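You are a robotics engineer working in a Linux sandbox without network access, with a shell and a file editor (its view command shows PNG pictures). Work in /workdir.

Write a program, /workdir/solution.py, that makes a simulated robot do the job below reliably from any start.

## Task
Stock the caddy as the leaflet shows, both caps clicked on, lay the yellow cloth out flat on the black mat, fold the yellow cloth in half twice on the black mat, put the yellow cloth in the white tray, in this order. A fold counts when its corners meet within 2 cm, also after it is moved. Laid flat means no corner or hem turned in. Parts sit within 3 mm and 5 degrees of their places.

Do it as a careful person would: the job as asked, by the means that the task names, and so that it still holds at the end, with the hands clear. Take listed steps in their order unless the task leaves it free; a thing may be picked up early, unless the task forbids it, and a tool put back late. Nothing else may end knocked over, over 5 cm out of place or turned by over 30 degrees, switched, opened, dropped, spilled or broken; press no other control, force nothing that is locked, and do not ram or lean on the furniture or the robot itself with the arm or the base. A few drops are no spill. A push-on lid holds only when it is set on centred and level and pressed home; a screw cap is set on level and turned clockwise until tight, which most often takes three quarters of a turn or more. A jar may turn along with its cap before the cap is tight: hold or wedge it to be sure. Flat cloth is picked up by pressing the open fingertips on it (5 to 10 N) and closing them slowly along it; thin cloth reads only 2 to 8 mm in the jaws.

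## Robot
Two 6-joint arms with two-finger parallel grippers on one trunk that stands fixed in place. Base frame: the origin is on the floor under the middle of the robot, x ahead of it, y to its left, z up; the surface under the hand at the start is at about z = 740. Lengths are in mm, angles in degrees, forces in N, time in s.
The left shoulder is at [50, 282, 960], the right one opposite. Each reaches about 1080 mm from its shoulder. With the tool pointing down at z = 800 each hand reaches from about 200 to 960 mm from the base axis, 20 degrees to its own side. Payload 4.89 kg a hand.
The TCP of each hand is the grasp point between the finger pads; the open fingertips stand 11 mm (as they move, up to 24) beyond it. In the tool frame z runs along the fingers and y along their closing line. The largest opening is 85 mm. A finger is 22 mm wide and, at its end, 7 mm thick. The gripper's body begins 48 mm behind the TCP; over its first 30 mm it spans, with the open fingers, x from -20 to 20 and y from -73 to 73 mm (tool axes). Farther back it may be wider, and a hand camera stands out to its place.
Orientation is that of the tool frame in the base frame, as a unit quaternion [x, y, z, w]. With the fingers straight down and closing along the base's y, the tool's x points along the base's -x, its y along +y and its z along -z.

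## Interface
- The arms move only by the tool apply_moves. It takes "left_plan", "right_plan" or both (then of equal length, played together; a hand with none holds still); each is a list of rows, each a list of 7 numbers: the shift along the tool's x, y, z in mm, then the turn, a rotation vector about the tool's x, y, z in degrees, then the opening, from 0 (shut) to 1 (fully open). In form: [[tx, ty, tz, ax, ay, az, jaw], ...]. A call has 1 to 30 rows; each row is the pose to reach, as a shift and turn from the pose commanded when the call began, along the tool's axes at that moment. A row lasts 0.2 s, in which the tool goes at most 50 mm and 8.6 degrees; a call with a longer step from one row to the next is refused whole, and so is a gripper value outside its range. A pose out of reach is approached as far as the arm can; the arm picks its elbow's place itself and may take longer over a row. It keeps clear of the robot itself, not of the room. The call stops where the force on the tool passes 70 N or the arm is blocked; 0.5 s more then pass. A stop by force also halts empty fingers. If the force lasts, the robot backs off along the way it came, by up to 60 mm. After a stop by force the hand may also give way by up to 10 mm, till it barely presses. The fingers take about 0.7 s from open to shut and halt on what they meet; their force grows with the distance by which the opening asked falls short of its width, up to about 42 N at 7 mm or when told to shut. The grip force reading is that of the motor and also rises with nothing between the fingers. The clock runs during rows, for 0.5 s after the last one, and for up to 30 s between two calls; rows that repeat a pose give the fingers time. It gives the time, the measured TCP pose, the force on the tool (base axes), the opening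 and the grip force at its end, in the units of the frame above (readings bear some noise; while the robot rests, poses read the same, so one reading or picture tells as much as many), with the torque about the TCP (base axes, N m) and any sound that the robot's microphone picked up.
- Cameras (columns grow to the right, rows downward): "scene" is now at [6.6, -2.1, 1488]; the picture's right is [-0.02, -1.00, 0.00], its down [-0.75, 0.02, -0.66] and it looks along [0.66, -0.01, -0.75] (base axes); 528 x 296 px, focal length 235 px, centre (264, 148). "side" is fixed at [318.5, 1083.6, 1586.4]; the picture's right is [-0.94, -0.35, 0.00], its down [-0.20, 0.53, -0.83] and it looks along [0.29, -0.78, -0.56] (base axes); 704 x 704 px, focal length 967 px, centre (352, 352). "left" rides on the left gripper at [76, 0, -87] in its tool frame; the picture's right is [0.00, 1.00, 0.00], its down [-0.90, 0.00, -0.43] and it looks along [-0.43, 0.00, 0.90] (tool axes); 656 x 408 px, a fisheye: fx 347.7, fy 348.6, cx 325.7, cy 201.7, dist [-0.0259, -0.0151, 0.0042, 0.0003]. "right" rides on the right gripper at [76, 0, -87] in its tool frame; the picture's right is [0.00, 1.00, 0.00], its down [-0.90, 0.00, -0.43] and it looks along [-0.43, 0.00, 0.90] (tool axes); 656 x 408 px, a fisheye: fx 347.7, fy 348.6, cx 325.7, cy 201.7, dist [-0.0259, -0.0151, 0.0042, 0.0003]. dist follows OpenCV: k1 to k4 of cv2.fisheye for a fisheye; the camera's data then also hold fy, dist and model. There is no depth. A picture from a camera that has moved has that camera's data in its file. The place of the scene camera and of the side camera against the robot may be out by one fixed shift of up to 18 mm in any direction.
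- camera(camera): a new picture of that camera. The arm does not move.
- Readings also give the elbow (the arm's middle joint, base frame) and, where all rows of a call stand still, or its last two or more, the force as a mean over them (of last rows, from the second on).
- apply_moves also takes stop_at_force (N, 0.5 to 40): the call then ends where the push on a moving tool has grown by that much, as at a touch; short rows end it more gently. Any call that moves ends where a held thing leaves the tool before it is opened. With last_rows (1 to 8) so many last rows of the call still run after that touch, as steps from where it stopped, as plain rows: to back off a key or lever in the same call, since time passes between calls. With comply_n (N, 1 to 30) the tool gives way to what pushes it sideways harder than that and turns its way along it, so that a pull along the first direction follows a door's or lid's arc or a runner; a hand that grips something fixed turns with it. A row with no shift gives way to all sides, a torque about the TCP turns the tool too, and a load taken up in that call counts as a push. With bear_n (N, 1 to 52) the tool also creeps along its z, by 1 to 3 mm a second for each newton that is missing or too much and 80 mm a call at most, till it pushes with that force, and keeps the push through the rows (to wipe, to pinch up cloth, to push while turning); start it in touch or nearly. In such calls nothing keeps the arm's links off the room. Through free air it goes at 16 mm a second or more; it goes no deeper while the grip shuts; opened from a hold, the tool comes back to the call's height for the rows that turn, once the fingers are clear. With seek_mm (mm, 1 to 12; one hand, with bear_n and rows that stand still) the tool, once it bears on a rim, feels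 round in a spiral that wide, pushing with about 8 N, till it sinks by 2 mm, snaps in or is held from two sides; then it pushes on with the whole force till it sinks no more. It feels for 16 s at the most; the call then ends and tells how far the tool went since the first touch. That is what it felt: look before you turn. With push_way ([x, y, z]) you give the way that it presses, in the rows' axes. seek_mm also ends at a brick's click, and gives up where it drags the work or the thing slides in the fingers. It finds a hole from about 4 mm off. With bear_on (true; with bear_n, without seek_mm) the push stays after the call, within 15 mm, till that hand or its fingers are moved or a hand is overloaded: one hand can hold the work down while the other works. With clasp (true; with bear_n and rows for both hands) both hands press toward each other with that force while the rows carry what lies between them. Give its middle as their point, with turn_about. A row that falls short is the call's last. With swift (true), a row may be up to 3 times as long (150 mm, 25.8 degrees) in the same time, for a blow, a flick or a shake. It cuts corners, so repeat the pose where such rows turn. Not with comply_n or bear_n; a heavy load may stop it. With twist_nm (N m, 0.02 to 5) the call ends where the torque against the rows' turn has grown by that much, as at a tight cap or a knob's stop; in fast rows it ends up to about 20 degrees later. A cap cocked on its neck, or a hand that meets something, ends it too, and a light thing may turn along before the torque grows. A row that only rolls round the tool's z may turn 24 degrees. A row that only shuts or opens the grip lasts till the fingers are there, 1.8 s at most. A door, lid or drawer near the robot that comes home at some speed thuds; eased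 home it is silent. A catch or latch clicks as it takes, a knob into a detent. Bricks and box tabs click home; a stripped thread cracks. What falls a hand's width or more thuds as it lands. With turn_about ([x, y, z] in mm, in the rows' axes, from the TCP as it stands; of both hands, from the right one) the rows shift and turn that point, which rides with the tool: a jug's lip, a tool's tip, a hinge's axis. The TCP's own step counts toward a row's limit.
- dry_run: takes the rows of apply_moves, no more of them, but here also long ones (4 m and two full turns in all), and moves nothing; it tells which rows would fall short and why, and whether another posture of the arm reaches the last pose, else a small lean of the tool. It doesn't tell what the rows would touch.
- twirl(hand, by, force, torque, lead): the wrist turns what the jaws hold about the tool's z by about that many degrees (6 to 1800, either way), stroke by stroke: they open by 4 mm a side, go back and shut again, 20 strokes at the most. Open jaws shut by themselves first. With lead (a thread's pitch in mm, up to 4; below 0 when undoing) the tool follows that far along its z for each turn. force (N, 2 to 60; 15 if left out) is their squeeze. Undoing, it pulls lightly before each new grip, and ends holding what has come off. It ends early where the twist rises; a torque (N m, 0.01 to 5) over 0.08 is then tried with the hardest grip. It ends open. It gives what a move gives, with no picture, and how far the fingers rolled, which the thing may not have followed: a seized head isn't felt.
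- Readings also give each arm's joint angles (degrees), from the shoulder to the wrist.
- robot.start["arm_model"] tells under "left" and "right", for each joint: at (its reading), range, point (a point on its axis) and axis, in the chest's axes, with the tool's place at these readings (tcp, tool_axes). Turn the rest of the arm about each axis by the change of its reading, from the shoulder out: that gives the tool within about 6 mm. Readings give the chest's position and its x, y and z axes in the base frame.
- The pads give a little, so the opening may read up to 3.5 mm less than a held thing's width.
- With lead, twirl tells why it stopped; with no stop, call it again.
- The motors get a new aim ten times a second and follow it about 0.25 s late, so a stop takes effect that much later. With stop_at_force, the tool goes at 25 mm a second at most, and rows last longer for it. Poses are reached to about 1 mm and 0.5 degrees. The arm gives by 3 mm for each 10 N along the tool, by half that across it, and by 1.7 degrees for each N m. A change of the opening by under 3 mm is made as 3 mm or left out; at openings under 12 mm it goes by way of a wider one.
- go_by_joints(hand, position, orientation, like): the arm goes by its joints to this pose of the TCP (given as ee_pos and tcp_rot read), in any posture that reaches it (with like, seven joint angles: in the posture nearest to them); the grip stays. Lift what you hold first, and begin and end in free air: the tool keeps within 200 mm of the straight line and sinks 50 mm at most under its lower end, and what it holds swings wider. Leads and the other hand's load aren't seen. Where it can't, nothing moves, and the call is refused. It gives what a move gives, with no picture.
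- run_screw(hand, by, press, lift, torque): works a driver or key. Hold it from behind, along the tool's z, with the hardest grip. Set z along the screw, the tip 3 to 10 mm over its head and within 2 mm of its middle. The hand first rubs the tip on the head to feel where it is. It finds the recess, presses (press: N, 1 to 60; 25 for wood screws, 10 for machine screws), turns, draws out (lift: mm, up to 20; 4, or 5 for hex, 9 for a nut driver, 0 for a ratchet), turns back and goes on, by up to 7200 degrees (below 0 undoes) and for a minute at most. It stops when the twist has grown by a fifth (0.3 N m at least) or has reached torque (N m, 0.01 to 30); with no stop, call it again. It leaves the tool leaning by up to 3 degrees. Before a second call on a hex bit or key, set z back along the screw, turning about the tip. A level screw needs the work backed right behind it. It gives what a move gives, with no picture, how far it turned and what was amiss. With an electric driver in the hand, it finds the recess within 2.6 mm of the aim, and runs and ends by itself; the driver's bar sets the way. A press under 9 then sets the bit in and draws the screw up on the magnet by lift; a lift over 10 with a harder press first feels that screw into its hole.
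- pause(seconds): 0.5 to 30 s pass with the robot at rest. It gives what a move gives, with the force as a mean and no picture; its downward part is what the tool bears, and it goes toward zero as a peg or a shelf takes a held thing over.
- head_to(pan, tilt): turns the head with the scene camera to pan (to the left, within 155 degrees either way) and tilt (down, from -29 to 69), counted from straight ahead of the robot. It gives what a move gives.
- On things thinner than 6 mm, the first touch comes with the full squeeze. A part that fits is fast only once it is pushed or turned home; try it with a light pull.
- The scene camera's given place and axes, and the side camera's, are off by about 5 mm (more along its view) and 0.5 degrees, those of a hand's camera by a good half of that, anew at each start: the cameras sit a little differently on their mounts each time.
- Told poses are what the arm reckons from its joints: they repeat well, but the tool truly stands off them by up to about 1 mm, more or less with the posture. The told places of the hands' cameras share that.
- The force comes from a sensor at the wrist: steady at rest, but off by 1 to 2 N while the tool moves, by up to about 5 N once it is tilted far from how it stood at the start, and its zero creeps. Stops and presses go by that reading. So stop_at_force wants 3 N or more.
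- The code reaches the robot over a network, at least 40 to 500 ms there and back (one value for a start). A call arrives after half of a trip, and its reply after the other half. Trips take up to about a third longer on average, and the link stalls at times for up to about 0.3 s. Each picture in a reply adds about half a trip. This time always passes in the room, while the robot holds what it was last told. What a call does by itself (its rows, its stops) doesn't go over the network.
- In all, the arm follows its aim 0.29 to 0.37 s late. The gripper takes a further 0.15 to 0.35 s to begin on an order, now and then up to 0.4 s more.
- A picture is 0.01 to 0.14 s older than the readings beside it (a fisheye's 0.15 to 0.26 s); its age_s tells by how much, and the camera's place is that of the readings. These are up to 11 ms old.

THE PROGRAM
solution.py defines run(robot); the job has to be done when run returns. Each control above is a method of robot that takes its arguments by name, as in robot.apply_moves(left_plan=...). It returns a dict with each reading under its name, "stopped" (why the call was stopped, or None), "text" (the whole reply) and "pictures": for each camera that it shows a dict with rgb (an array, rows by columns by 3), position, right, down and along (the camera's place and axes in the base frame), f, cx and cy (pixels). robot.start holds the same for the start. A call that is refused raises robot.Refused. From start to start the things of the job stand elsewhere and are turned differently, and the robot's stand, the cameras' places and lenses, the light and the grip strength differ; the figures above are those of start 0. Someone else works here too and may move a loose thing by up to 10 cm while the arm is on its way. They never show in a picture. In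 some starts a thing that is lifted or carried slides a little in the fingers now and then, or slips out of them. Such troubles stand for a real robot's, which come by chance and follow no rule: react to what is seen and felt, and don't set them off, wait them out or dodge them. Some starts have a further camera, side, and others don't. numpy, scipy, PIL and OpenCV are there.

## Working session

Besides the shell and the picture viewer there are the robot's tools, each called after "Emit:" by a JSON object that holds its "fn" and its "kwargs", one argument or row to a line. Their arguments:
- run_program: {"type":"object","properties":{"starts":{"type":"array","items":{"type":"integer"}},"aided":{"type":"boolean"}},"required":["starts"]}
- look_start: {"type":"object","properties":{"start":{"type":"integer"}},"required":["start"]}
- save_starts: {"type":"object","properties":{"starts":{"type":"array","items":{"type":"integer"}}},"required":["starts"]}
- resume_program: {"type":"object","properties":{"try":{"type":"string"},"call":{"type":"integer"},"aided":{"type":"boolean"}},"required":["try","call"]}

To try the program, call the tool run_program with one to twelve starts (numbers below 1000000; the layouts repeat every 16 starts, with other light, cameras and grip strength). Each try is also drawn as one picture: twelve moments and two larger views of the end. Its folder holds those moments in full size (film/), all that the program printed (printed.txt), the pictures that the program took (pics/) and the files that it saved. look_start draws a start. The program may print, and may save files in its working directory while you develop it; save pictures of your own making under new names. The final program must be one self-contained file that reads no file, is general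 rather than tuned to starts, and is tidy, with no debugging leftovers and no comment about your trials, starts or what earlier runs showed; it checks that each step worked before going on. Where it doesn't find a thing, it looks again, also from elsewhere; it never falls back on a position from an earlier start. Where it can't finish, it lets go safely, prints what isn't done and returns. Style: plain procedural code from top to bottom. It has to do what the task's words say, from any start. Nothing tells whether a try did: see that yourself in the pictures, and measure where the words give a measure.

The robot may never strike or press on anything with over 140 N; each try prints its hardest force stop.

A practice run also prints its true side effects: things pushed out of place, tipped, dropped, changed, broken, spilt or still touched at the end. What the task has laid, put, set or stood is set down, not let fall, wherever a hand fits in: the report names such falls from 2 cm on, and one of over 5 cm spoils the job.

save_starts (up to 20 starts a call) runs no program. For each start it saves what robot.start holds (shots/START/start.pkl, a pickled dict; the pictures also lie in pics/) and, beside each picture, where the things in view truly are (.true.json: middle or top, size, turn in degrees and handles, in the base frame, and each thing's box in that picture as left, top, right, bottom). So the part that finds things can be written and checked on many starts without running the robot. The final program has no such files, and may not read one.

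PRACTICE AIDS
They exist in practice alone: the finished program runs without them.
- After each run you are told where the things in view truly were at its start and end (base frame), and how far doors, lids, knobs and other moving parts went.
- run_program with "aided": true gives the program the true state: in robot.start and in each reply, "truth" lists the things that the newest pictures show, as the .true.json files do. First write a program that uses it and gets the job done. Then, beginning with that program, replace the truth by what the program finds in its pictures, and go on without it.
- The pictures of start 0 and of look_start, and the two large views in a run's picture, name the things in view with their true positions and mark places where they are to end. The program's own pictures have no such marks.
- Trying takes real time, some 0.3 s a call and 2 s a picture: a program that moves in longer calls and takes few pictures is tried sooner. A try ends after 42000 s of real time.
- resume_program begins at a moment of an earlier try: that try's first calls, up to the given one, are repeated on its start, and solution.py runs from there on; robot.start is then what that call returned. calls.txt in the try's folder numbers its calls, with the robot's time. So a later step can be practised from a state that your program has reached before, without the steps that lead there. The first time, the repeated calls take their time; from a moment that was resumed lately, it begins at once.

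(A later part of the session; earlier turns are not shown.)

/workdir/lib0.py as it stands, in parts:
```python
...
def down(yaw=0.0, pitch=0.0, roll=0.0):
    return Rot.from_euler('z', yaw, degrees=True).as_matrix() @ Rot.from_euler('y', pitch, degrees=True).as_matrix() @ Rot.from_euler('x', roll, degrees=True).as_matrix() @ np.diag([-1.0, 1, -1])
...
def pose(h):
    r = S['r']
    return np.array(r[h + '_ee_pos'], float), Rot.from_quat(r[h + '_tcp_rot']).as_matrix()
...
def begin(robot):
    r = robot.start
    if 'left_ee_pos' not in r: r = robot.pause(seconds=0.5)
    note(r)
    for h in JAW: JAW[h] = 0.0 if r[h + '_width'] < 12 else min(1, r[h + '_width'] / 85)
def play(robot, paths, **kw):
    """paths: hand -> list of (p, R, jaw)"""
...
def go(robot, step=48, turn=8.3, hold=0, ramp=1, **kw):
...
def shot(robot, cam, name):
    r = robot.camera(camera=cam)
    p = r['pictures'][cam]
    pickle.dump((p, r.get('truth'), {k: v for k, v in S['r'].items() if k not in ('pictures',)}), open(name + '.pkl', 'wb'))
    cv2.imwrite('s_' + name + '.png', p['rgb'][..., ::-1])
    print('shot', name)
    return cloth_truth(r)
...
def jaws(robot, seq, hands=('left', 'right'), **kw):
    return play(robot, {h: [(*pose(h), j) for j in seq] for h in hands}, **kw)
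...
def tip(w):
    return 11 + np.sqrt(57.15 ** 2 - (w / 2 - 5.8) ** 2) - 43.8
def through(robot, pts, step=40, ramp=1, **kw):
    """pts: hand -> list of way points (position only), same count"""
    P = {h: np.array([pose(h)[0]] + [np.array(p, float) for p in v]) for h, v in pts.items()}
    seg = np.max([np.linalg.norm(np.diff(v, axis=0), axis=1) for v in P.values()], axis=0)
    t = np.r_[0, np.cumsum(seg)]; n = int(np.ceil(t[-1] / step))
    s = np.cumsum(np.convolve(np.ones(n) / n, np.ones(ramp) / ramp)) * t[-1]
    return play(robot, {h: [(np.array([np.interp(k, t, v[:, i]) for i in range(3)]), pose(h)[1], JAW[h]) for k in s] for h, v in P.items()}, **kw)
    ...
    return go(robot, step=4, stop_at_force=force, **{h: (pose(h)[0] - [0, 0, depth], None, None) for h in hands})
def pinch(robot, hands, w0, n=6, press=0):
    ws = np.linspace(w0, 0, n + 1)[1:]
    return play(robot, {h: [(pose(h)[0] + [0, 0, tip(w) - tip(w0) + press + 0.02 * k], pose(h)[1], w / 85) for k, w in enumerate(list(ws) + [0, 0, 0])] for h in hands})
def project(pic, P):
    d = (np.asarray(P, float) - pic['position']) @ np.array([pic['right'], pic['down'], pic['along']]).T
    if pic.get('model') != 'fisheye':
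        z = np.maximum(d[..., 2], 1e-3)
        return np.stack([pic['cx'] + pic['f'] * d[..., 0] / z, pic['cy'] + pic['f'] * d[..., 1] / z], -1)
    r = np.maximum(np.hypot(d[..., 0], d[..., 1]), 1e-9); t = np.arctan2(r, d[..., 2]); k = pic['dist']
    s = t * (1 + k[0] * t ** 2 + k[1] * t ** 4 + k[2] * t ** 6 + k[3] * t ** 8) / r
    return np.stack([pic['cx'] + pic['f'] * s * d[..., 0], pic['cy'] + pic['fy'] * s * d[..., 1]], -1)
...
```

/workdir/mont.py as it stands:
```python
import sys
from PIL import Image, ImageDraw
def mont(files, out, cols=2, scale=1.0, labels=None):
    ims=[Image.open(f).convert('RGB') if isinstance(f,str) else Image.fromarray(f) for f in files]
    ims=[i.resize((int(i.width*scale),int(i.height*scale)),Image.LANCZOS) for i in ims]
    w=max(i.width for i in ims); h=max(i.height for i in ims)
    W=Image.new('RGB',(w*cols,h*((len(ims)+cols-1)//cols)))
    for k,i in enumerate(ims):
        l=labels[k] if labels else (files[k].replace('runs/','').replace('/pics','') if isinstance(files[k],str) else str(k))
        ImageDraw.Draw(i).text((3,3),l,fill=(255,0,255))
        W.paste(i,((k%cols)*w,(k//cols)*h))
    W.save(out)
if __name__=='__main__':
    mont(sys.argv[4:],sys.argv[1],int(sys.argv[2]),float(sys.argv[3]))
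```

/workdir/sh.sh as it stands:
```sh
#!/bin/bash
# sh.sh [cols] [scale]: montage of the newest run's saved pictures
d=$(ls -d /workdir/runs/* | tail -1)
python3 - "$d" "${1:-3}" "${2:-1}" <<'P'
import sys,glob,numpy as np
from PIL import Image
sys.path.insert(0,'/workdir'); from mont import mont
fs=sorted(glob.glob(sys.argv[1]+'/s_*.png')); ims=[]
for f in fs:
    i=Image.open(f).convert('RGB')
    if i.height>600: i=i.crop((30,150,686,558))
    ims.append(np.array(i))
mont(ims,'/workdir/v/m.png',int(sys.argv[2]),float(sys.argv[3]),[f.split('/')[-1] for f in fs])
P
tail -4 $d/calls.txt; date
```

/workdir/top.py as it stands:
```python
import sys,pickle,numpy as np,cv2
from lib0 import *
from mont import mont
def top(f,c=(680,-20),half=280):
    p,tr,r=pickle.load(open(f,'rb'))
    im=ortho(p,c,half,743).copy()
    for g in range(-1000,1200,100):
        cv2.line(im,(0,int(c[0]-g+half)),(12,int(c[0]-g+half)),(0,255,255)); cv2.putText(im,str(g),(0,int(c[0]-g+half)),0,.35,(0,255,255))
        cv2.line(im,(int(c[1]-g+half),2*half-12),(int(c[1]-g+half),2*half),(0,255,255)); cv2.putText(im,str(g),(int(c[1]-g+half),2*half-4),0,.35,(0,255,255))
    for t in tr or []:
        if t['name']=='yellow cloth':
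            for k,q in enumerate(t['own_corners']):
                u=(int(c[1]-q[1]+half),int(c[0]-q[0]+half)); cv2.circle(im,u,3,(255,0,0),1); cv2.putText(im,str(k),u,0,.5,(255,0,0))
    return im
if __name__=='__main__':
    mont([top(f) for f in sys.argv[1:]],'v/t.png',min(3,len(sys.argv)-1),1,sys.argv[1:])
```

Emit:
{"fn": "resume_program", "kwargs": {
  "try": "007_start0",
  "call": 57,
  "aided": true
}}

```text
start 0: the program ran to its end; ended at 109 s after 18 calls; force stops 0; side effects: none; picture: runs/009_start0/film.png
truly, at the start (base frame, mm): cleaning caddy middle [786.0, 333.0, 756.0], turned 168.0 degrees; screen spray middle [548.0, 345.0, 792.0], turned -125.0 degrees; dusting brush middle [615.0, 269.0, 787.0], turned -102.0 degrees; swab tube middle [493.0, 355.0, 773.0], turned 165.0 degrees; spray cap middle [620.0, 320.0, 754.0], turned 44.0 degrees; swab tube top middle [571.0, 399.0, 750.0], turned -161.0 degrees; yellow cloth middle [924.0, -416.0, 759.0], its own corners [[915.0, -433.0, 741.0], [1016.0, -378.0, 741.0], [949.0, -463.0, 773.0], [812.0, -466.0, 741.0]], 23% lying open; black mat top [683.0, -21.0, 742.0], turned -91.0 degrees; white tray top [604.0, -384.0, 744.0], turned -91.0 degrees; white tray middle [604.0, -384.0, 752.0], turned -91.0 degrees; bit packet middle [669.0, -566.0, 748.0], turned -5.0 degrees; pick tin middle [764.0, -568.0, 748.0], turned -91.0 degrees; battery packet middle [549.0, -563.0, 748.0], turned 2.0 degrees; teal kit box inner wall middle [641.0, -689.0, 741.0], turned to -0.0 degrees (shut 90.0, open 0.0); teal kit box wall top middle [640.0, -718.0, 741.0], turned to -0.0 degrees (shut 90.0, open 0.0); teal kit box front wall middle [640.0, -747.0, 741.0], turned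 to -0.0 degrees (shut 90.0, open 0.0)
truly, at the end (base frame, mm): cleaning caddy middle [786.0, 333.0, 756.0], turned 168.0 degrees; screen spray middle [548.0, 345.0, 792.0], turned -125.0 degrees; dusting brush middle [615.0, 269.0, 787.0], turned -102.0 degrees; swab tube middle [493.0, 355.0, 773.0], turned 165.0 degrees; spray cap middle [620.0, 320.0, 754.0], turned 44.0 degrees; swab tube top middle [571.0, 399.0, 750.0], turned -161.0 degrees; yellow cloth middle [759.0, -62.0, 745.0], its own corners [[809.0, 150.0, 746.0], [593.0, -50.0, 745.0], [775.0, -270.0, 743.0], [680.0, -84.0, 744.0]], 66% lying open; black mat top [683.0, -21.0, 742.0], turned -91.0 degrees; white tray top [604.0, -384.0, 744.0], turned -91.0 degrees; leaflet middle [1033.0, 67.0, 873.0], turned -91.0 degrees
truly, parts that move: teal kit box inner wall turns from 90 (shut) to 0 (open) degrees: -0 at the start, -0 to -0 on the way, -0 at the end; teal kit box wall top turns from 90 (shut) to 0 (open) degrees: -0 at the start, -0 to -0 on the way, -0 at the end; teal kit box front wall turns from 90 (shut) to 0 (open) degrees: -0 at the start, -0 to -0 on the way, -0 at the end
go 7 rows 6.7s t 81.5 None ('right', [492.9, -99.2, 785.7], [0.2, -0.3, -0.3], 34.5, 0.0)
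go 1 rows 3.7s t 82.6 None ('right', [492.2, -99.2, 766.7], [-0.9, -0.4, 3.3], 34.5, 0.0)
shot a
   cloth [[612, 222, 779], [619, -67, 743], [526, -155, 749], [574, -39, 744]] 0.47 800.0 {}
go 7 rows 11.6s t 86.8 None ('right', [492.4, -98.5, 767.9], [0.6, -0.2, 3.0], 2.5, 42.0)
shot b
   cloth [[612, 222, 779], [619, -67, 743], [506, -153, 749], [574, -39, 744]] 0.46 800.0 {}
go 11 rows 15.6s t 90.2 None ('left', [541.2, 139.3, 1099.5], [-0.3, 0.0, 0.1], 1.5, 39.0) ('right', [539.0, -169.6, 1099.1], [0.5, -0.3, -0.7], 2.0, 42.0)
shot c
   cloth [[541, 151, 1087], [553, -24, 861], [550, -216, 1044], [556, -74, 953]] 0.24 1108.0 {}
go 4 rows 5.7s t 92.2 None ('right', [539.9, -184.9, 1100.1], [-0.2, -0.1, 0.2], 2.0, 41.6)
go 4 rows 7.1s t 93.9 None ('right', [540.3, -199.9, 1099.9], [0.8, 0.2, -0.2], 2.0, 41.7)
go 4 rows 7.3s t 95.5 None ('right', [540.0, -215.6, 1099.6], [0.0, 0.2, -0.1], 2.0, 41.8)
go 3 rows 3.9s t 96.9 None ('right', [539.7, -229.9, 1100.8], [0.5, 1.0, -0.2], 2.0, 41.6)
shot d
   cloth [[541, 151, 1087], [540, -54, 881], [551, -275, 1045], [544, -88, 967]] 0.13 1110.0 {}
shot e
   cloth [[541, 151, 1087], [539, -54, 881], [551, -275, 1045], [544, -88, 967]] 0.13 1110.0 {}
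go 13 rows 16.9s t 101.1 None ('left', [789.6, 141.3, 776.9], [-0.4, -0.6, 0.0], 1.5, 39.4) ('right', [790.2, -224.2, 777.5], [0.4, 0.3, 0.6], 2.0, 42.1)
go 1 rows 5.1s t 102.7 None ('left', [789.4, 141.3, 776.9], [-0.9, 0.2, -0.1], 29.5, 0.1) ('right', [790.1, -224.3, 777.6], [0.2, -0.6, 0.1], 30.0, 0.0)
go 10 rows 6.4s t 105.6 None ('left', [699.4, 330.1, 1000.8], [0.0, -0.6, -0.1], 29.5, 0.0) ('right', [700.4, -155.2, 1000.5], [0.3, 0.2, -0.1], 30.0, 0.1)
go 11 rows 1.9s t 108.6 None ('right', [752.8, -33.2, 1053.2], [-0.2, -0.1, -0.4], 85.2, 0.1)
   !! right hand out of reach, approached as far as the arm can row 11 (row 11: joint 3 at its end (1 is at the shoulder); short by 16.0 mm and 8.0 degrees)
shot i
   cloth [[809, 150, 746], [593, -50, 745], [775, -270, 743], [680, -84, 744]] 0.66 760.0 {}
```

```bash
cd /workdir; ./sh.sh 3 0.8
```

```text
72 102.7 s apply_moves
73 105.6 s apply_moves
74 108.6 s apply_moves
75 108.8 s camera
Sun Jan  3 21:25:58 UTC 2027
```

View /workdir/v/m.png

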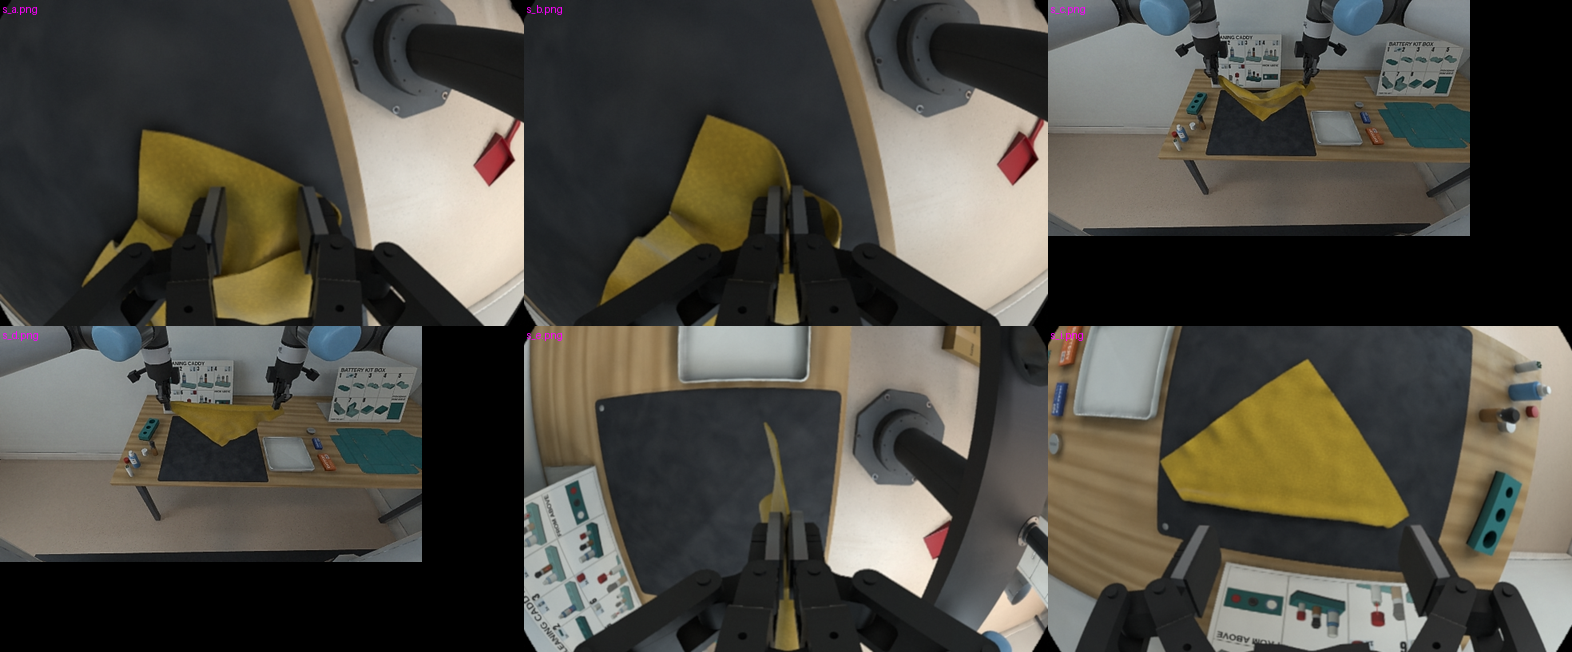

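```bash
cd /workdir; cat >> lib0.py <<'E'
def unit(v):
    v = np.asarray(v, float); return v / np.linalg.norm(v)
def azi(v): return np.degrees(np.arctan2(v[1], v[0]))
E
cat lib0.py > solution.py; cat >> solution.py <<'E'

def run(robot):
    begin(robot)
    A, B = np.array([809., 150]), np.array([593., -50])
    e = unit(A - B); n = np.array([e[1], -e[0]])
    a = A - 16 * e + 22 * n; b = B + 16 * e + 22 * n
    RA, RB = down(azi(e) - 180), down(azi(e))
    go(robot, right=([*b, 900], RB, .4), left=([760, 280, 950], down(-70), .4))
    go(robot, right=([*b, 790], RB, .4), left=([*a, 790], RA, .4))
    go(robot, right=([*b, 766], RB, .4), left=([*a, 766], RA, .4))
    pinch(robot, ['left', 'right'], 34, n=4)
    shot(robot, 'right', 'a'); shot(robot, 'left', 'b')
    d = np.linalg.norm(a - b) / 2 - 1
    yl, yr = -30 + d, -30 - d
    go(robot, left=([780, yl, 1080], down(-90), 0), right=([780, yr, 1080], down(90), 0), ramp=4)
    shot(robot, 'scene', 'c'); shot(robot, 'side', 'd')
    pts = [(830, 1050), (580, 795), (545, 772)]
    through(robot, {'left': [[x, yl, z] for x, z in pts], 'right': [[x, yr, z] for x, z in pts]}, ramp=2)
    shot(robot, 'side', 'e')
    jaws(robot, [.4])
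    through(robot, {'left': [[545, yl, 900], [600, 330, 1000]], 'right': [[545, yr, 900], [640, -155, 1000]]}, ramp=2)
    go(robot, right=([700, -40, 1060], down(20, 5), 1))
    shot(robot, 'right', 'i')
E
```

```text
(no output)
```

Emit:
{"fn": "resume_program", "kwargs": {
  "try": "009_start0",
  "call": 73,
  "aided": true
}}

```text
start 0: the program ran to its end; ended at 131 s after 15 calls; force stops 0; side effects: none; picture: runs/010_start0/film.png
truly, at the start (base frame, mm): cleaning caddy middle [786.0, 333.0, 756.0], turned 168.0 degrees; screen spray middle [548.0, 345.0, 792.0], turned -125.0 degrees; dusting brush middle [615.0, 269.0, 787.0], turned -102.0 degrees; swab tube middle [493.0, 355.0, 773.0], turned 165.0 degrees; spray cap middle [620.0, 320.0, 754.0], turned 44.0 degrees; swab tube top middle [571.0, 399.0, 750.0], turned -161.0 degrees; yellow cloth middle [924.0, -416.0, 759.0], its own corners [[915.0, -433.0, 741.0], [1016.0, -378.0, 741.0], [949.0, -463.0, 773.0], [812.0, -466.0, 741.0]], 23% lying open; black mat top [683.0, -21.0, 742.0], turned -91.0 degrees; white tray top [604.0, -384.0, 744.0], turned -91.0 degrees; white tray middle [604.0, -384.0, 752.0], turned -91.0 degrees; bit packet middle [669.0, -566.0, 748.0], turned -5.0 degrees; pick tin middle [764.0, -568.0, 748.0], turned -91.0 degrees; battery packet middle [549.0, -563.0, 748.0], turned 2.0 degrees; teal kit box inner wall middle [641.0, -689.0, 741.0], turned to -0.0 degrees (shut 90.0, open 0.0); teal kit box wall top middle [640.0, -718.0, 741.0], turned to -0.0 degrees (shut 90.0, open 0.0); teal kit box front wall middle [640.0, -747.0, 741.0], turned to -0.0 degrees (shut 90.0, open 0.0)
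truly, at the end (base frame, mm): cleaning caddy middle [786.0, 333.0, 756.0], turned 168.0 degrees; screen spray middle [548.0, 345.0, 792.0], turned -125.0 degrees; dusting brush middle [615.0, 269.0, 787.0], turned -102.0 degrees; swab tube middle [493.0, 355.0, 773.0], turned 165.0 degrees; spray cap middle [620.0, 320.0, 754.0], turned 44.0 degrees; swab tube top middle [571.0, 399.0, 750.0], turned -161.0 degrees; yellow cloth middle [660.0, -43.0, 744.0], its own corners [[530.0, 118.0, 743.0], [539.0, -156.0, 743.0], [794.0, -206.0, 743.0], [797.0, 81.0, 743.0]], 94% lying open; black mat top [683.0, -21.0, 742.0], turned -91.0 degrees; white tray top [604.0, -384.0, 744.0], turned -91.0 degrees; leaflet middle [1033.0, 67.0, 873.0], turned -91.0 degrees
truly, parts that move: teal kit box inner wall turns from 90 (shut) to 0 (open) degrees: -0 at the start, -0 to -0 on the way, -0 at the end; teal kit box wall top turns from 90 (shut) to 0 (open) degrees: -0 at the start, -0 to -0 on the way, -0 at the end; teal kit box front wall turns from 90 (shut) to 0 (open) degrees: -0 at the start, -0 to -0 on the way, -0 at the end
go 6 rows 1.4s t 107.6 None ('left', [760.3, 279.5, 950.2], [-0.2, 0.1, 0.2], 33.5, 0.0) ('right', [619.1, -55.4, 900.5], [0.5, -0.5, 0.4], 34.0, 0.1)
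go 9 rows 1.7s t 110.2 None ('left', [814.0, 123.2, 790.2], [-0.8, -0.1, 1.0], 33.5, 0.0) ('right', [619.5, -54.9, 789.7], [-0.2, -0.1, 0.0], 34.0, 0.1)
go 1 rows 2.3s t 111.3 None ('left', [811.5, 123.5, 767.5], [-2.4, -0.3, 7.7], 34.0, 0.8) ('right', [619.5, -55.0, 766.8], [-1.5, -0.4, 5.9], 34.5, 1.1)
go 7 rows 15.3s t 115.1 None ('left', [811.2, 123.6, 768.6], [-1.0, 0.1, 5.6], 5.5, 30.2) ('right', [619.9, -55.1, 768.6], [0.4, -0.1, 4.1], 6.5, 35.6)
shot a
   cloth [[820, 136, 742], [601, -49, 743], [755, -269, 743], [680, -83, 743]] 0.64 762.0 {}
shot b
   cloth [[820, 136, 742], [601, -49, 743], [755, -269, 743], [680, -83, 743]] 0.64 762.0 {}
go 11 rows 16.3s t 119.0 None ('left', [781.3, 99.9, 1078.5], [0.1, -0.3, 0.3], 2.0, 13.9) ('right', [780.3, -159.9, 1077.4], [0.0, 0.3, -0.5], 2.5, 18.4)
shot c
   cloth [[781, 117, 1052], [773, -163, 1039], [771, -200, 800], [764, 82, 785]] 0.11 1066.0 {}
shot d
   cloth [[781, 117, 1052], [773, -162, 1039], [776, -201, 800], [748, 80, 787]] 0.1 1066.0 {}
go 13 rows 20.0s t 123.2 None ('left', [545.4, 100.4, 772.0], [0.3, -0.6, 0.2], 2.0, 13.8) ('right', [545.0, -161.5, 772.7], [0.5, 0.7, -0.5], 2.5, 18.3)
shot e
   cloth [[544, 119, 748], [546, -156, 743], [794, -206, 743], [797, 81, 743]] 0.93 758.0 {}
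go 1 rows 6.4s t 125.2 None ('left', [545.3, 100.6, 770.9], [0.1, 0.1, 0.5], 34.0, 0.1) ('right', [545.0, -161.3, 772.5], [0.3, -0.6, 0.4], 34.5, 0.1)
go 11 rows 3.9s t 128.2 None ('left', [599.7, 330.3, 1000.7], [-0.3, 0.3, 0.2], 34.0, 0.1) ('right', [639.9, -155.9, 999.7], [0.5, -0.2, -0.9], 34.5, 0.0)
go 9 rows 1.7s t 130.8 None ('right', [699.9, -39.2, 1060.8], [0.5, -0.9, -0.6], 85.2, 0.0)
shot i
   cloth [[530, 118, 743], [539, -156, 743], [794, -206, 743], [797, 81, 743]] 0.94 758.0 {}
```

```bash
cd /workdir; ./sh.sh 3 0.8
```

```text
85 125.2 s apply_moves
86 128.2 s apply_moves
87 130.8 s apply_moves
88 131.1 s camera
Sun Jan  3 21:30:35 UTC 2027
```

View /workdir/v/m.png

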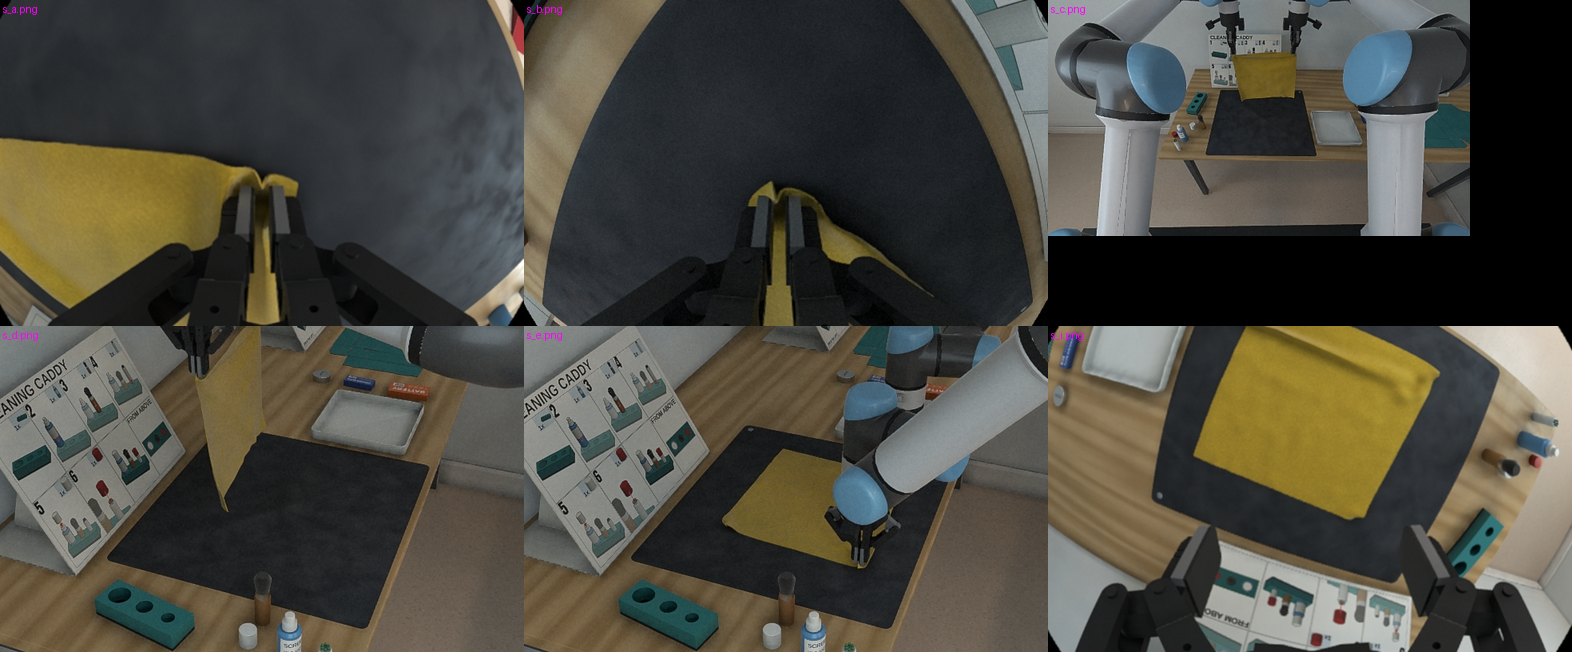

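```bash
cd /workdir; python3 top.py runs/009_start0/i.pkl runs/010_start0/i.pkl; python3 -c "
from PIL import Image
im=Image.open('v/t.png'); im.resize((im.width*3//2,im.height*3//2),Image.LANCZOS).save('v/t.png')"
```

```text
(no output)
```

View /workdir/v/t.png

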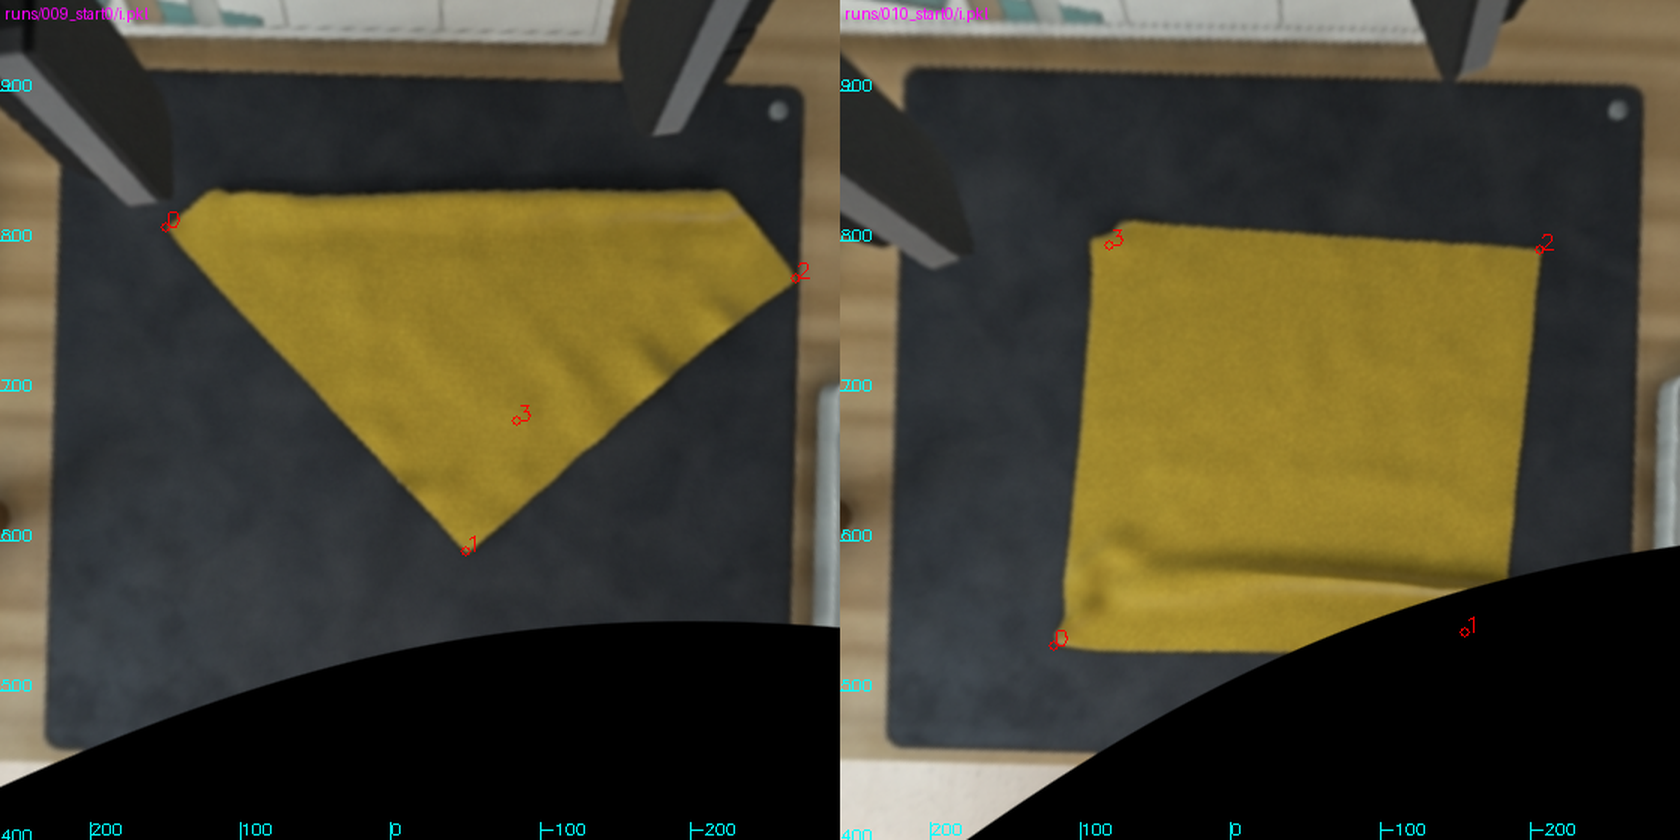

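```bash
cd /workdir; cat lib0.py > solution.py; cat >> solution.py <<'E'

def run(robot):
    begin(robot)
    go(robot, left=([545, 103, 800], down(-20), 0), right=([552, -148, 800], down(20), 0))
    go(robot, left=([545, 103, 774], None, 0), right=([552, -148, 774], None, 0))
    go(robot, left=([545, 103, 767.5], None, 0), right=([552, -148, 767.5], None, 0))
    shot(robot, 'right', 'a')
    through(robot, {'left': [[515, 112, 767.5], [515, 112, 830], [700, 150, 850]], 'right': [[512, -160, 767.5], [512, -160, 830], [560, -200, 1000]]}, step=15)
    shot(robot, 'right', 'b')
    go(robot, left=([797, 80, 790], down(-10), 0))
    shot(robot, 'left', 'c')
    go(robot, left=([797, 80, 768], None, 0))
    through(robot, {'left': [[772, 55, 768], [772, 55, 830], [800, 80, 830]]}, step=10)
    go(robot, left=([830, 80, 830], None, 1))
    shot(robot, 'left', 'd'); shot(robot, 'side', 'e')
    go(robot, left=([640, 0, 1080], down(-20, 0), 1), right=([560, -350, 1000], None, 1))
    shot(robot, 'left', 'i')
E
```

```text
(no output)
```

Emit:
{"fn": "resume_program", "kwargs": {
  "try": "010_start0",
  "call": 86,
  "aided": true
}}

```text
start 0: the program ran to its end; ended at 151 s after 15 calls; force stops 0; side effects: none; picture: runs/011_start0/film.png
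truly, at the start (base frame, mm): cleaning caddy middle [786.0, 333.0, 756.0], turned 168.0 degrees; screen spray middle [548.0, 345.0, 792.0], turned -125.0 degrees; dusting brush middle [615.0, 269.0, 787.0], turned -102.0 degrees; swab tube middle [493.0, 355.0, 773.0], turned 165.0 degrees; spray cap middle [620.0, 320.0, 754.0], turned 44.0 degrees; swab tube top middle [571.0, 399.0, 750.0], turned -161.0 degrees; yellow cloth middle [924.0, -416.0, 759.0], its own corners [[915.0, -433.0, 741.0], [1016.0, -378.0, 741.0], [949.0, -463.0, 773.0], [812.0, -466.0, 741.0]], 23% lying open; black mat top [683.0, -21.0, 742.0], turned -91.0 degrees; white tray top [604.0, -384.0, 744.0], turned -91.0 degrees; white tray middle [604.0, -384.0, 752.0], turned -91.0 degrees; bit packet middle [669.0, -566.0, 748.0], turned -5.0 degrees; pick tin middle [764.0, -568.0, 748.0], turned -91.0 degrees; battery packet middle [549.0, -563.0, 748.0], turned 2.0 degrees; teal kit box inner wall middle [641.0, -689.0, 741.0], turned to -0.0 degrees (shut 90.0, open 0.0); teal kit box wall top middle [640.0, -718.0, 741.0], turned to -0.0 degrees (shut 90.0, open 0.0); teal kit box front wall middle [640.0, -747.0, 741.0], turned to -0.0 degrees (shut 90.0, open 0.0)
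truly, at the end (base frame, mm): cleaning caddy middle [786.0, 333.0, 756.0], turned 168.0 degrees; screen spray middle [548.0, 345.0, 792.0], turned -125.0 degrees; dusting brush middle [615.0, 269.0, 787.0], turned -102.0 degrees; swab tube middle [493.0, 355.0, 773.0], turned 165.0 degrees; spray cap middle [620.0, 320.0, 754.0], turned 44.0 degrees; swab tube top middle [571.0, 399.0, 750.0], turned -161.0 degrees; yellow cloth middle [643.0, -42.0, 743.0], its own corners [[503.0, 119.0, 743.0], [503.0, -163.0, 743.0], [784.0, -199.0, 743.0], [796.0, 89.0, 743.0]], 99% lying open; black mat top [683.0, -21.0, 742.0], turned -91.0 degrees; white tray top [604.0, -384.0, 744.0], turned -91.0 degrees; white tray middle [604.0, -384.0, 752.0], turned -91.0 degrees; battery packet middle [549.0, -563.0, 748.0], turned 2.0 degrees; bit packet middle [669.0, -566.0, 748.0], turned -5.0 degrees; pick tin middle [764.0, -568.0, 748.0], turned -91.0 degrees; teal kit box inner wall middle [641.0, -689.0, 741.0], turned to -0.0 degrees (shut 90.0, open 0.0)
truly, parts that move: teal kit box inner wall turns from 90 (shut) to 0 (open) degrees: -0 at the start, -0 to -0 on the way, -0 at the end; teal kit box wall top turns from 90 (shut) to 0 (open) degrees: -0 at the start, -0 to -0 on the way, -0 at the end; teal kit box front wall turns from 90 (shut) to 0 (open) degrees: -0 at the start, -0 to -0 on the way, -0 at the end
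go 9 rows 2.3s t 130.9 None ('left', [546.1, 103.0, 799.2], [0.0, 0.6, 0.1], 0.0, 33.8) ('right', [551.6, -147.6, 800.4], [0.5, -0.5, -0.5], 0.0, 30.1)
go 1 rows 1.7s t 132.0 None ('left', [544.6, 102.8, 774.5], [0.2, 0.4, 0.6], 0.0, 33.9) ('right', [552.6, -147.4, 774.4], [0.1, -0.1, -0.1], 0.0, 30.3)
go 1 rows 3.3s t 133.0 None ('left', [544.5, 102.9, 768.4], [-0.1, 0.3, 1.8], 0.0, 34.0) ('right', [551.6, -148.7, 767.7], [-0.1, 0.2, 3.2], 0.0, 30.5)
shot a
   cloth [[525, 116, 743], [535, -156, 743], [794, -206, 743], [797, 81, 743]] 0.95 755.0 {}
go 20 rows 10.8s t 138.2 None ('left', [700.6, 150.5, 848.5], [-0.4, -0.4, 0.0], 0.0, 33.4) ('right', [559.7, -199.9, 999.0], [0.1, 0.3, -0.8], 0.0, 30.5)
shot b
   cloth [[503, 119, 743], [503, -163, 743], [784, -199, 743], [797, 94, 743]] 0.99 751.0 {}
go 3 rows 1.4s t 140.1 None ('left', [797.0, 79.3, 790.8], [-0.6, 0.1, -0.1], 0.0, 34.3)
shot c
   cloth [[503, 119, 743], [503, -163, 743], [784, -199, 743], [797, 94, 743]] 0.99 751.0 {}
go 1 rows 1.6s t 141.5 None ('left', [797.3, 79.9, 768.2], [-0.3, 0.3, 0.8], 0.0, 34.1)
go 14 rows 6.5s t 145.1 None ('left', [799.8, 80.5, 829.6], [-1.1, -0.2, -0.4], 0.0, 34.2)
go 1 rows 1.4s t 146.8 None ('left', [830.0, 80.7, 830.0], [-0.3, 0.0, 0.0], 85.2, 0.0)
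shot d
   cloth [[503, 119, 743], [503, -163, 743], [784, -199, 743], [796, 89, 743]] 0.99 751.0 {}
shot e
   cloth [[503, 119, 743], [503, -163, 743], [784, -199, 743], [796, 89, 743]] 0.99 751.0 {}
go 7 rows 2.0s t 150.6 None ('left', [640.0, 0.1, 1079.7], [-0.2, -0.1, -0.2], 85.2, 0.0) ('right', [559.6, -350.2, 1000.1], [0.4, 0.2, -0.4], 85.2, 0.0)
shot i
   cloth [[503, 119, 743], [503, -163, 743], [784, -199, 743], [796, 89, 743]] 0.99 751.0 {}
```

```bash
cd /workdir; ./sh.sh 3 0.8
```

```text
98 147.0 s camera
99 147.4 s camera
100 150.6 s apply_moves
101 150.8 s camera
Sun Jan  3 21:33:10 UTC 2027
```

View /workdir/v/m.png

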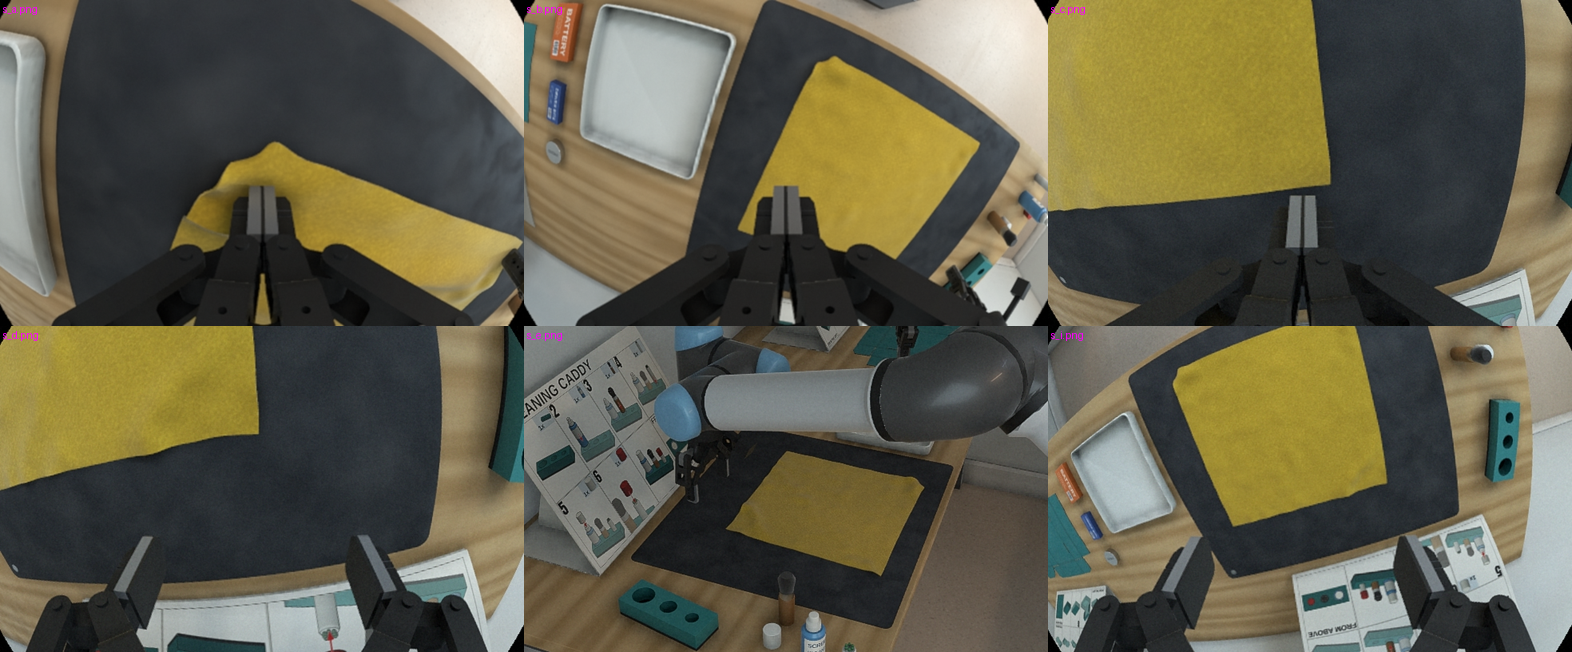

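```bash
cd /workdir; python3 - <<'E'
s=open('lib0.py').read()
a=s.index('def pinch'); b=s.index('def project')
s=s[:a]+'''def pinch(robot, hands, w0, n=4, press=0):
    ws = np.linspace(w0, 0, n + 1)[1:]
    return play(robot, {h: [(pose(h)[0] + [0, 0, tip(w) - tip(w0) + press], pose(h)[1], w / 85) for k, w in enumerate(list(ws) + [0, 0, 0, 0])] for h in hands})
'''+s[b:]
open('lib0.py','w').write(s)
E
cat lib0.py > solution.py; cat >> solution.py <<'E'

def run(robot):
    begin(robot)
    a = np.array([796 - 17, 89 - 17.]); b = np.array([784 - 14, -199 + 13.])
    go(robot, left=([*a, 900], down(-45), .4), right=([*b, 900], down(88), .4))
    go(robot, left=([*a, 785], down(-45), .4), right=([*b, 785], down(88), .4))
    go(robot, left=([*a, 766], down(-45), .4), right=([*b, 766], down(88), .4), ramp=2)
    shot(robot, 'left', 'a'); shot(robot, 'right', 'b')
    jaws(robot, [0])
    shot(robot, 'left', 'c'); shot(robot, 'right', 'd')
    through(robot, {'left': [[*a, 782], [*(a + [55, 5]), 782], [*(a + [60, 6]), 776]], 'right': [[*b, 782], [*(b + [65, 0]), 782], [*(b + [70, 0]), 776]]}, step=15)
    shot(robot, 'left', 'e'); shot(robot, 'right', 'f')
    jaws(robot, [.22])
    shot(robot, 'left', 'g'); shot(robot, 'right', 'h')
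    go(robot, left=(pose('left')[0] + [5, 0, 60], None, None), right=(pose('right')[0] + [5, 0, 60], None, None))
    shot(robot, 'left', 'i'); shot(robot, 'right', 'j')
E
```

```text
(no output)
```

Emit:
{"fn": "resume_program", "kwargs": {
  "try": "011_start0",
  "call": 100,
  "aided": true
}}

```text
start 0: the program ran to its end; ended at 170 s after 17 calls; force stops 0; side effects: none; picture: runs/012_start0/film.png
truly, at the start (base frame, mm): cleaning caddy middle [786.0, 333.0, 756.0], turned 168.0 degrees; screen spray middle [548.0, 345.0, 792.0], turned -125.0 degrees; dusting brush middle [615.0, 269.0, 787.0], turned -102.0 degrees; swab tube middle [493.0, 355.0, 773.0], turned 165.0 degrees; spray cap middle [620.0, 320.0, 754.0], turned 44.0 degrees; swab tube top middle [571.0, 399.0, 750.0], turned -161.0 degrees; yellow cloth middle [924.0, -416.0, 759.0], its own corners [[915.0, -433.0, 741.0], [1016.0, -378.0, 741.0], [949.0, -463.0, 773.0], [812.0, -466.0, 741.0]], 23% lying open; black mat top [683.0, -21.0, 742.0], turned -91.0 degrees; white tray top [604.0, -384.0, 744.0], turned -91.0 degrees; white tray middle [604.0, -384.0, 752.0], turned -91.0 degrees; bit packet middle [669.0, -566.0, 748.0], turned -5.0 degrees; pick tin middle [764.0, -568.0, 748.0], turned -91.0 degrees; battery packet middle [549.0, -563.0, 748.0], turned 2.0 degrees; teal kit box inner wall middle [641.0, -689.0, 741.0], turned to -0.0 degrees (shut 90.0, open 0.0); teal kit box wall top middle [640.0, -718.0, 741.0], turned to -0.0 degrees (shut 90.0, open 0.0); teal kit box front wall middle [640.0, -747.0, 741.0], turned to -0.0 degrees (shut 90.0, open 0.0)
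truly, at the end (base frame, mm): cleaning caddy middle [786.0, 333.0, 756.0], turned 168.0 degrees; screen spray middle [548.0, 345.0, 792.0], turned -125.0 degrees; dusting brush middle [615.0, 269.0, 787.0], turned -102.0 degrees; swab tube middle [493.0, 355.0, 773.0], turned 165.0 degrees; spray cap middle [620.0, 320.0, 754.0], turned 44.0 degrees; swab tube top middle [571.0, 399.0, 750.0], turned -161.0 degrees; yellow cloth middle [718.0, -43.0, 743.0], its own corners [[566.0, 104.0, 743.0], [588.0, -174.0, 743.0], [858.0, -191.0, 743.0], [854.0, 96.0, 743.0]], 98% lying open; black mat top [683.0, -21.0, 742.0], turned -91.0 degrees; white tray top [604.0, -384.0, 744.0], turned -91.0 degrees; leaflet middle [1033.0, 67.0, 873.0], turned -91.0 degrees; white tray middle [604.0, -384.0, 752.0], turned -91.0 degrees; pick tin middle [764.0, -568.0, 748.0], turned -91.0 degrees; bit packet middle [669.0, -566.0, 748.0], turned -5.0 degrees
truly, parts that move: teal kit box inner wall turns from 90 (shut) to 0 (open) degrees: -0 at the start, -0 to -0 on the way, -0 at the end; teal kit box wall top turns from 90 (shut) to 0 (open) degrees: -0 at the start, -0 to -0 on the way, -0 at the end; teal kit box front wall turns from 90 (shut) to 0 (open) degrees: -0 at the start, -0 to -0 on the way, -0 at the end
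go 9 rows 1.9s t 154.1 None ('left', [778.4, 72.2, 900.3], [-0.5, 0.5, -0.5], 34.0, 0.0) ('right', [769.9, -187.2, 899.6], [0.0, -0.3, -0.4], 34.5, 0.1)
go 3 rows 1.3s t 156.3 None ('left', [779.5, 72.6, 784.7], [-0.7, -0.1, 0.0], 34.0, 0.0) ('right', [770.4, -185.9, 784.4], [0.6, 0.3, -0.7], 34.5, 0.1)
go 2 rows 1.5s t 157.6 None ('left', [779.4, 71.4, 767.3], [-0.9, 0.0, 3.0], 34.0, 0.6) ('right', [769.3, -185.9, 766.8], [0.5, -0.7, 2.2], 34.5, 0.3)
shot a
   cloth [[503, 119, 743], [503, -163, 743], [784, -199, 743], [796, 89, 742]] 0.99 751.0 {}
shot b
   cloth [[503, 119, 743], [503, -163, 743], [784, -199, 743], [796, 89, 742]] 0.99 751.0 {}
go 1 rows 5.3s t 160.0 None ('left', [778.7, 71.0, 768.3], [-0.1, -1.1, 3.9], 2.5, 41.8) ('right', [769.8, -185.4, 767.7], [0.2, 1.1, 3.7], 2.5, 41.9)
shot c
   cloth [[507, 109, 743], [519, -171, 743], [769, -198, 744], [784, 77, 742]] 0.95 757.0 {}
shot d
   cloth [[507, 109, 743], [519, -171, 743], [769, -198, 744], [784, 77, 742]] 0.95 757.0 {}
go 6 rows 7.4s t 162.8 None ('left', [838.0, 76.1, 773.1], [-0.8, -6.5, 1.1], 2.5, 41.5) ('right', [839.2, -183.8, 775.2], [0.8, 5.7, -0.4], 2.5, 41.7)
shot e
   cloth [[566, 104, 743], [588, -174, 743], [839, -196, 751], [842, 84, 743]] 0.94 765.0 {}
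shot f
   cloth [[566, 104, 743], [588, -174, 743], [839, -196, 751], [842, 84, 743]] 0.94 765.0 {}
go 1 rows 11.0s t 166.8 None ('left', [837.0, 74.8, 772.2], [-0.4, -0.3, 0.2], 18.5, 0.0) ('right', [839.4, -182.1, 774.8], [0.5, 0.5, -0.7], 18.5, 0.0)
shot g
   cloth [[566, 104, 743], [588, -174, 743], [846, -190, 750], [849, 89, 743]] 0.96 764.0 {}
shot h
   cloth [[566, 104, 743], [588, -174, 743], [846, -190, 750], [849, 89, 743]] 0.96 764.0 {}
go 2 rows 3.4s t 168.8 None ('left', [844.5, 78.7, 833.2], [-0.9, -0.6, -0.6], 18.5, 0.1) ('right', [845.0, -185.7, 833.9], [0.6, -0.2, -0.5], 18.5, 0.1)
shot i
   cloth [[566, 104, 743], [588, -174, 743], [858, -191, 743], [854, 96, 743]] 0.98 755.0 {}
shot j
   cloth [[566, 104, 743], [588, -174, 743], [858, -191, 743], [854, 96, 743]] 0.98 755.0 {}
```

```bash
cd /workdir; ./sh.sh 4 0.7
```

```text
114 167.4 s camera
115 168.8 s apply_moves
116 169.1 s camera
117 169.4 s camera
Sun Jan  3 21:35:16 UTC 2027
```

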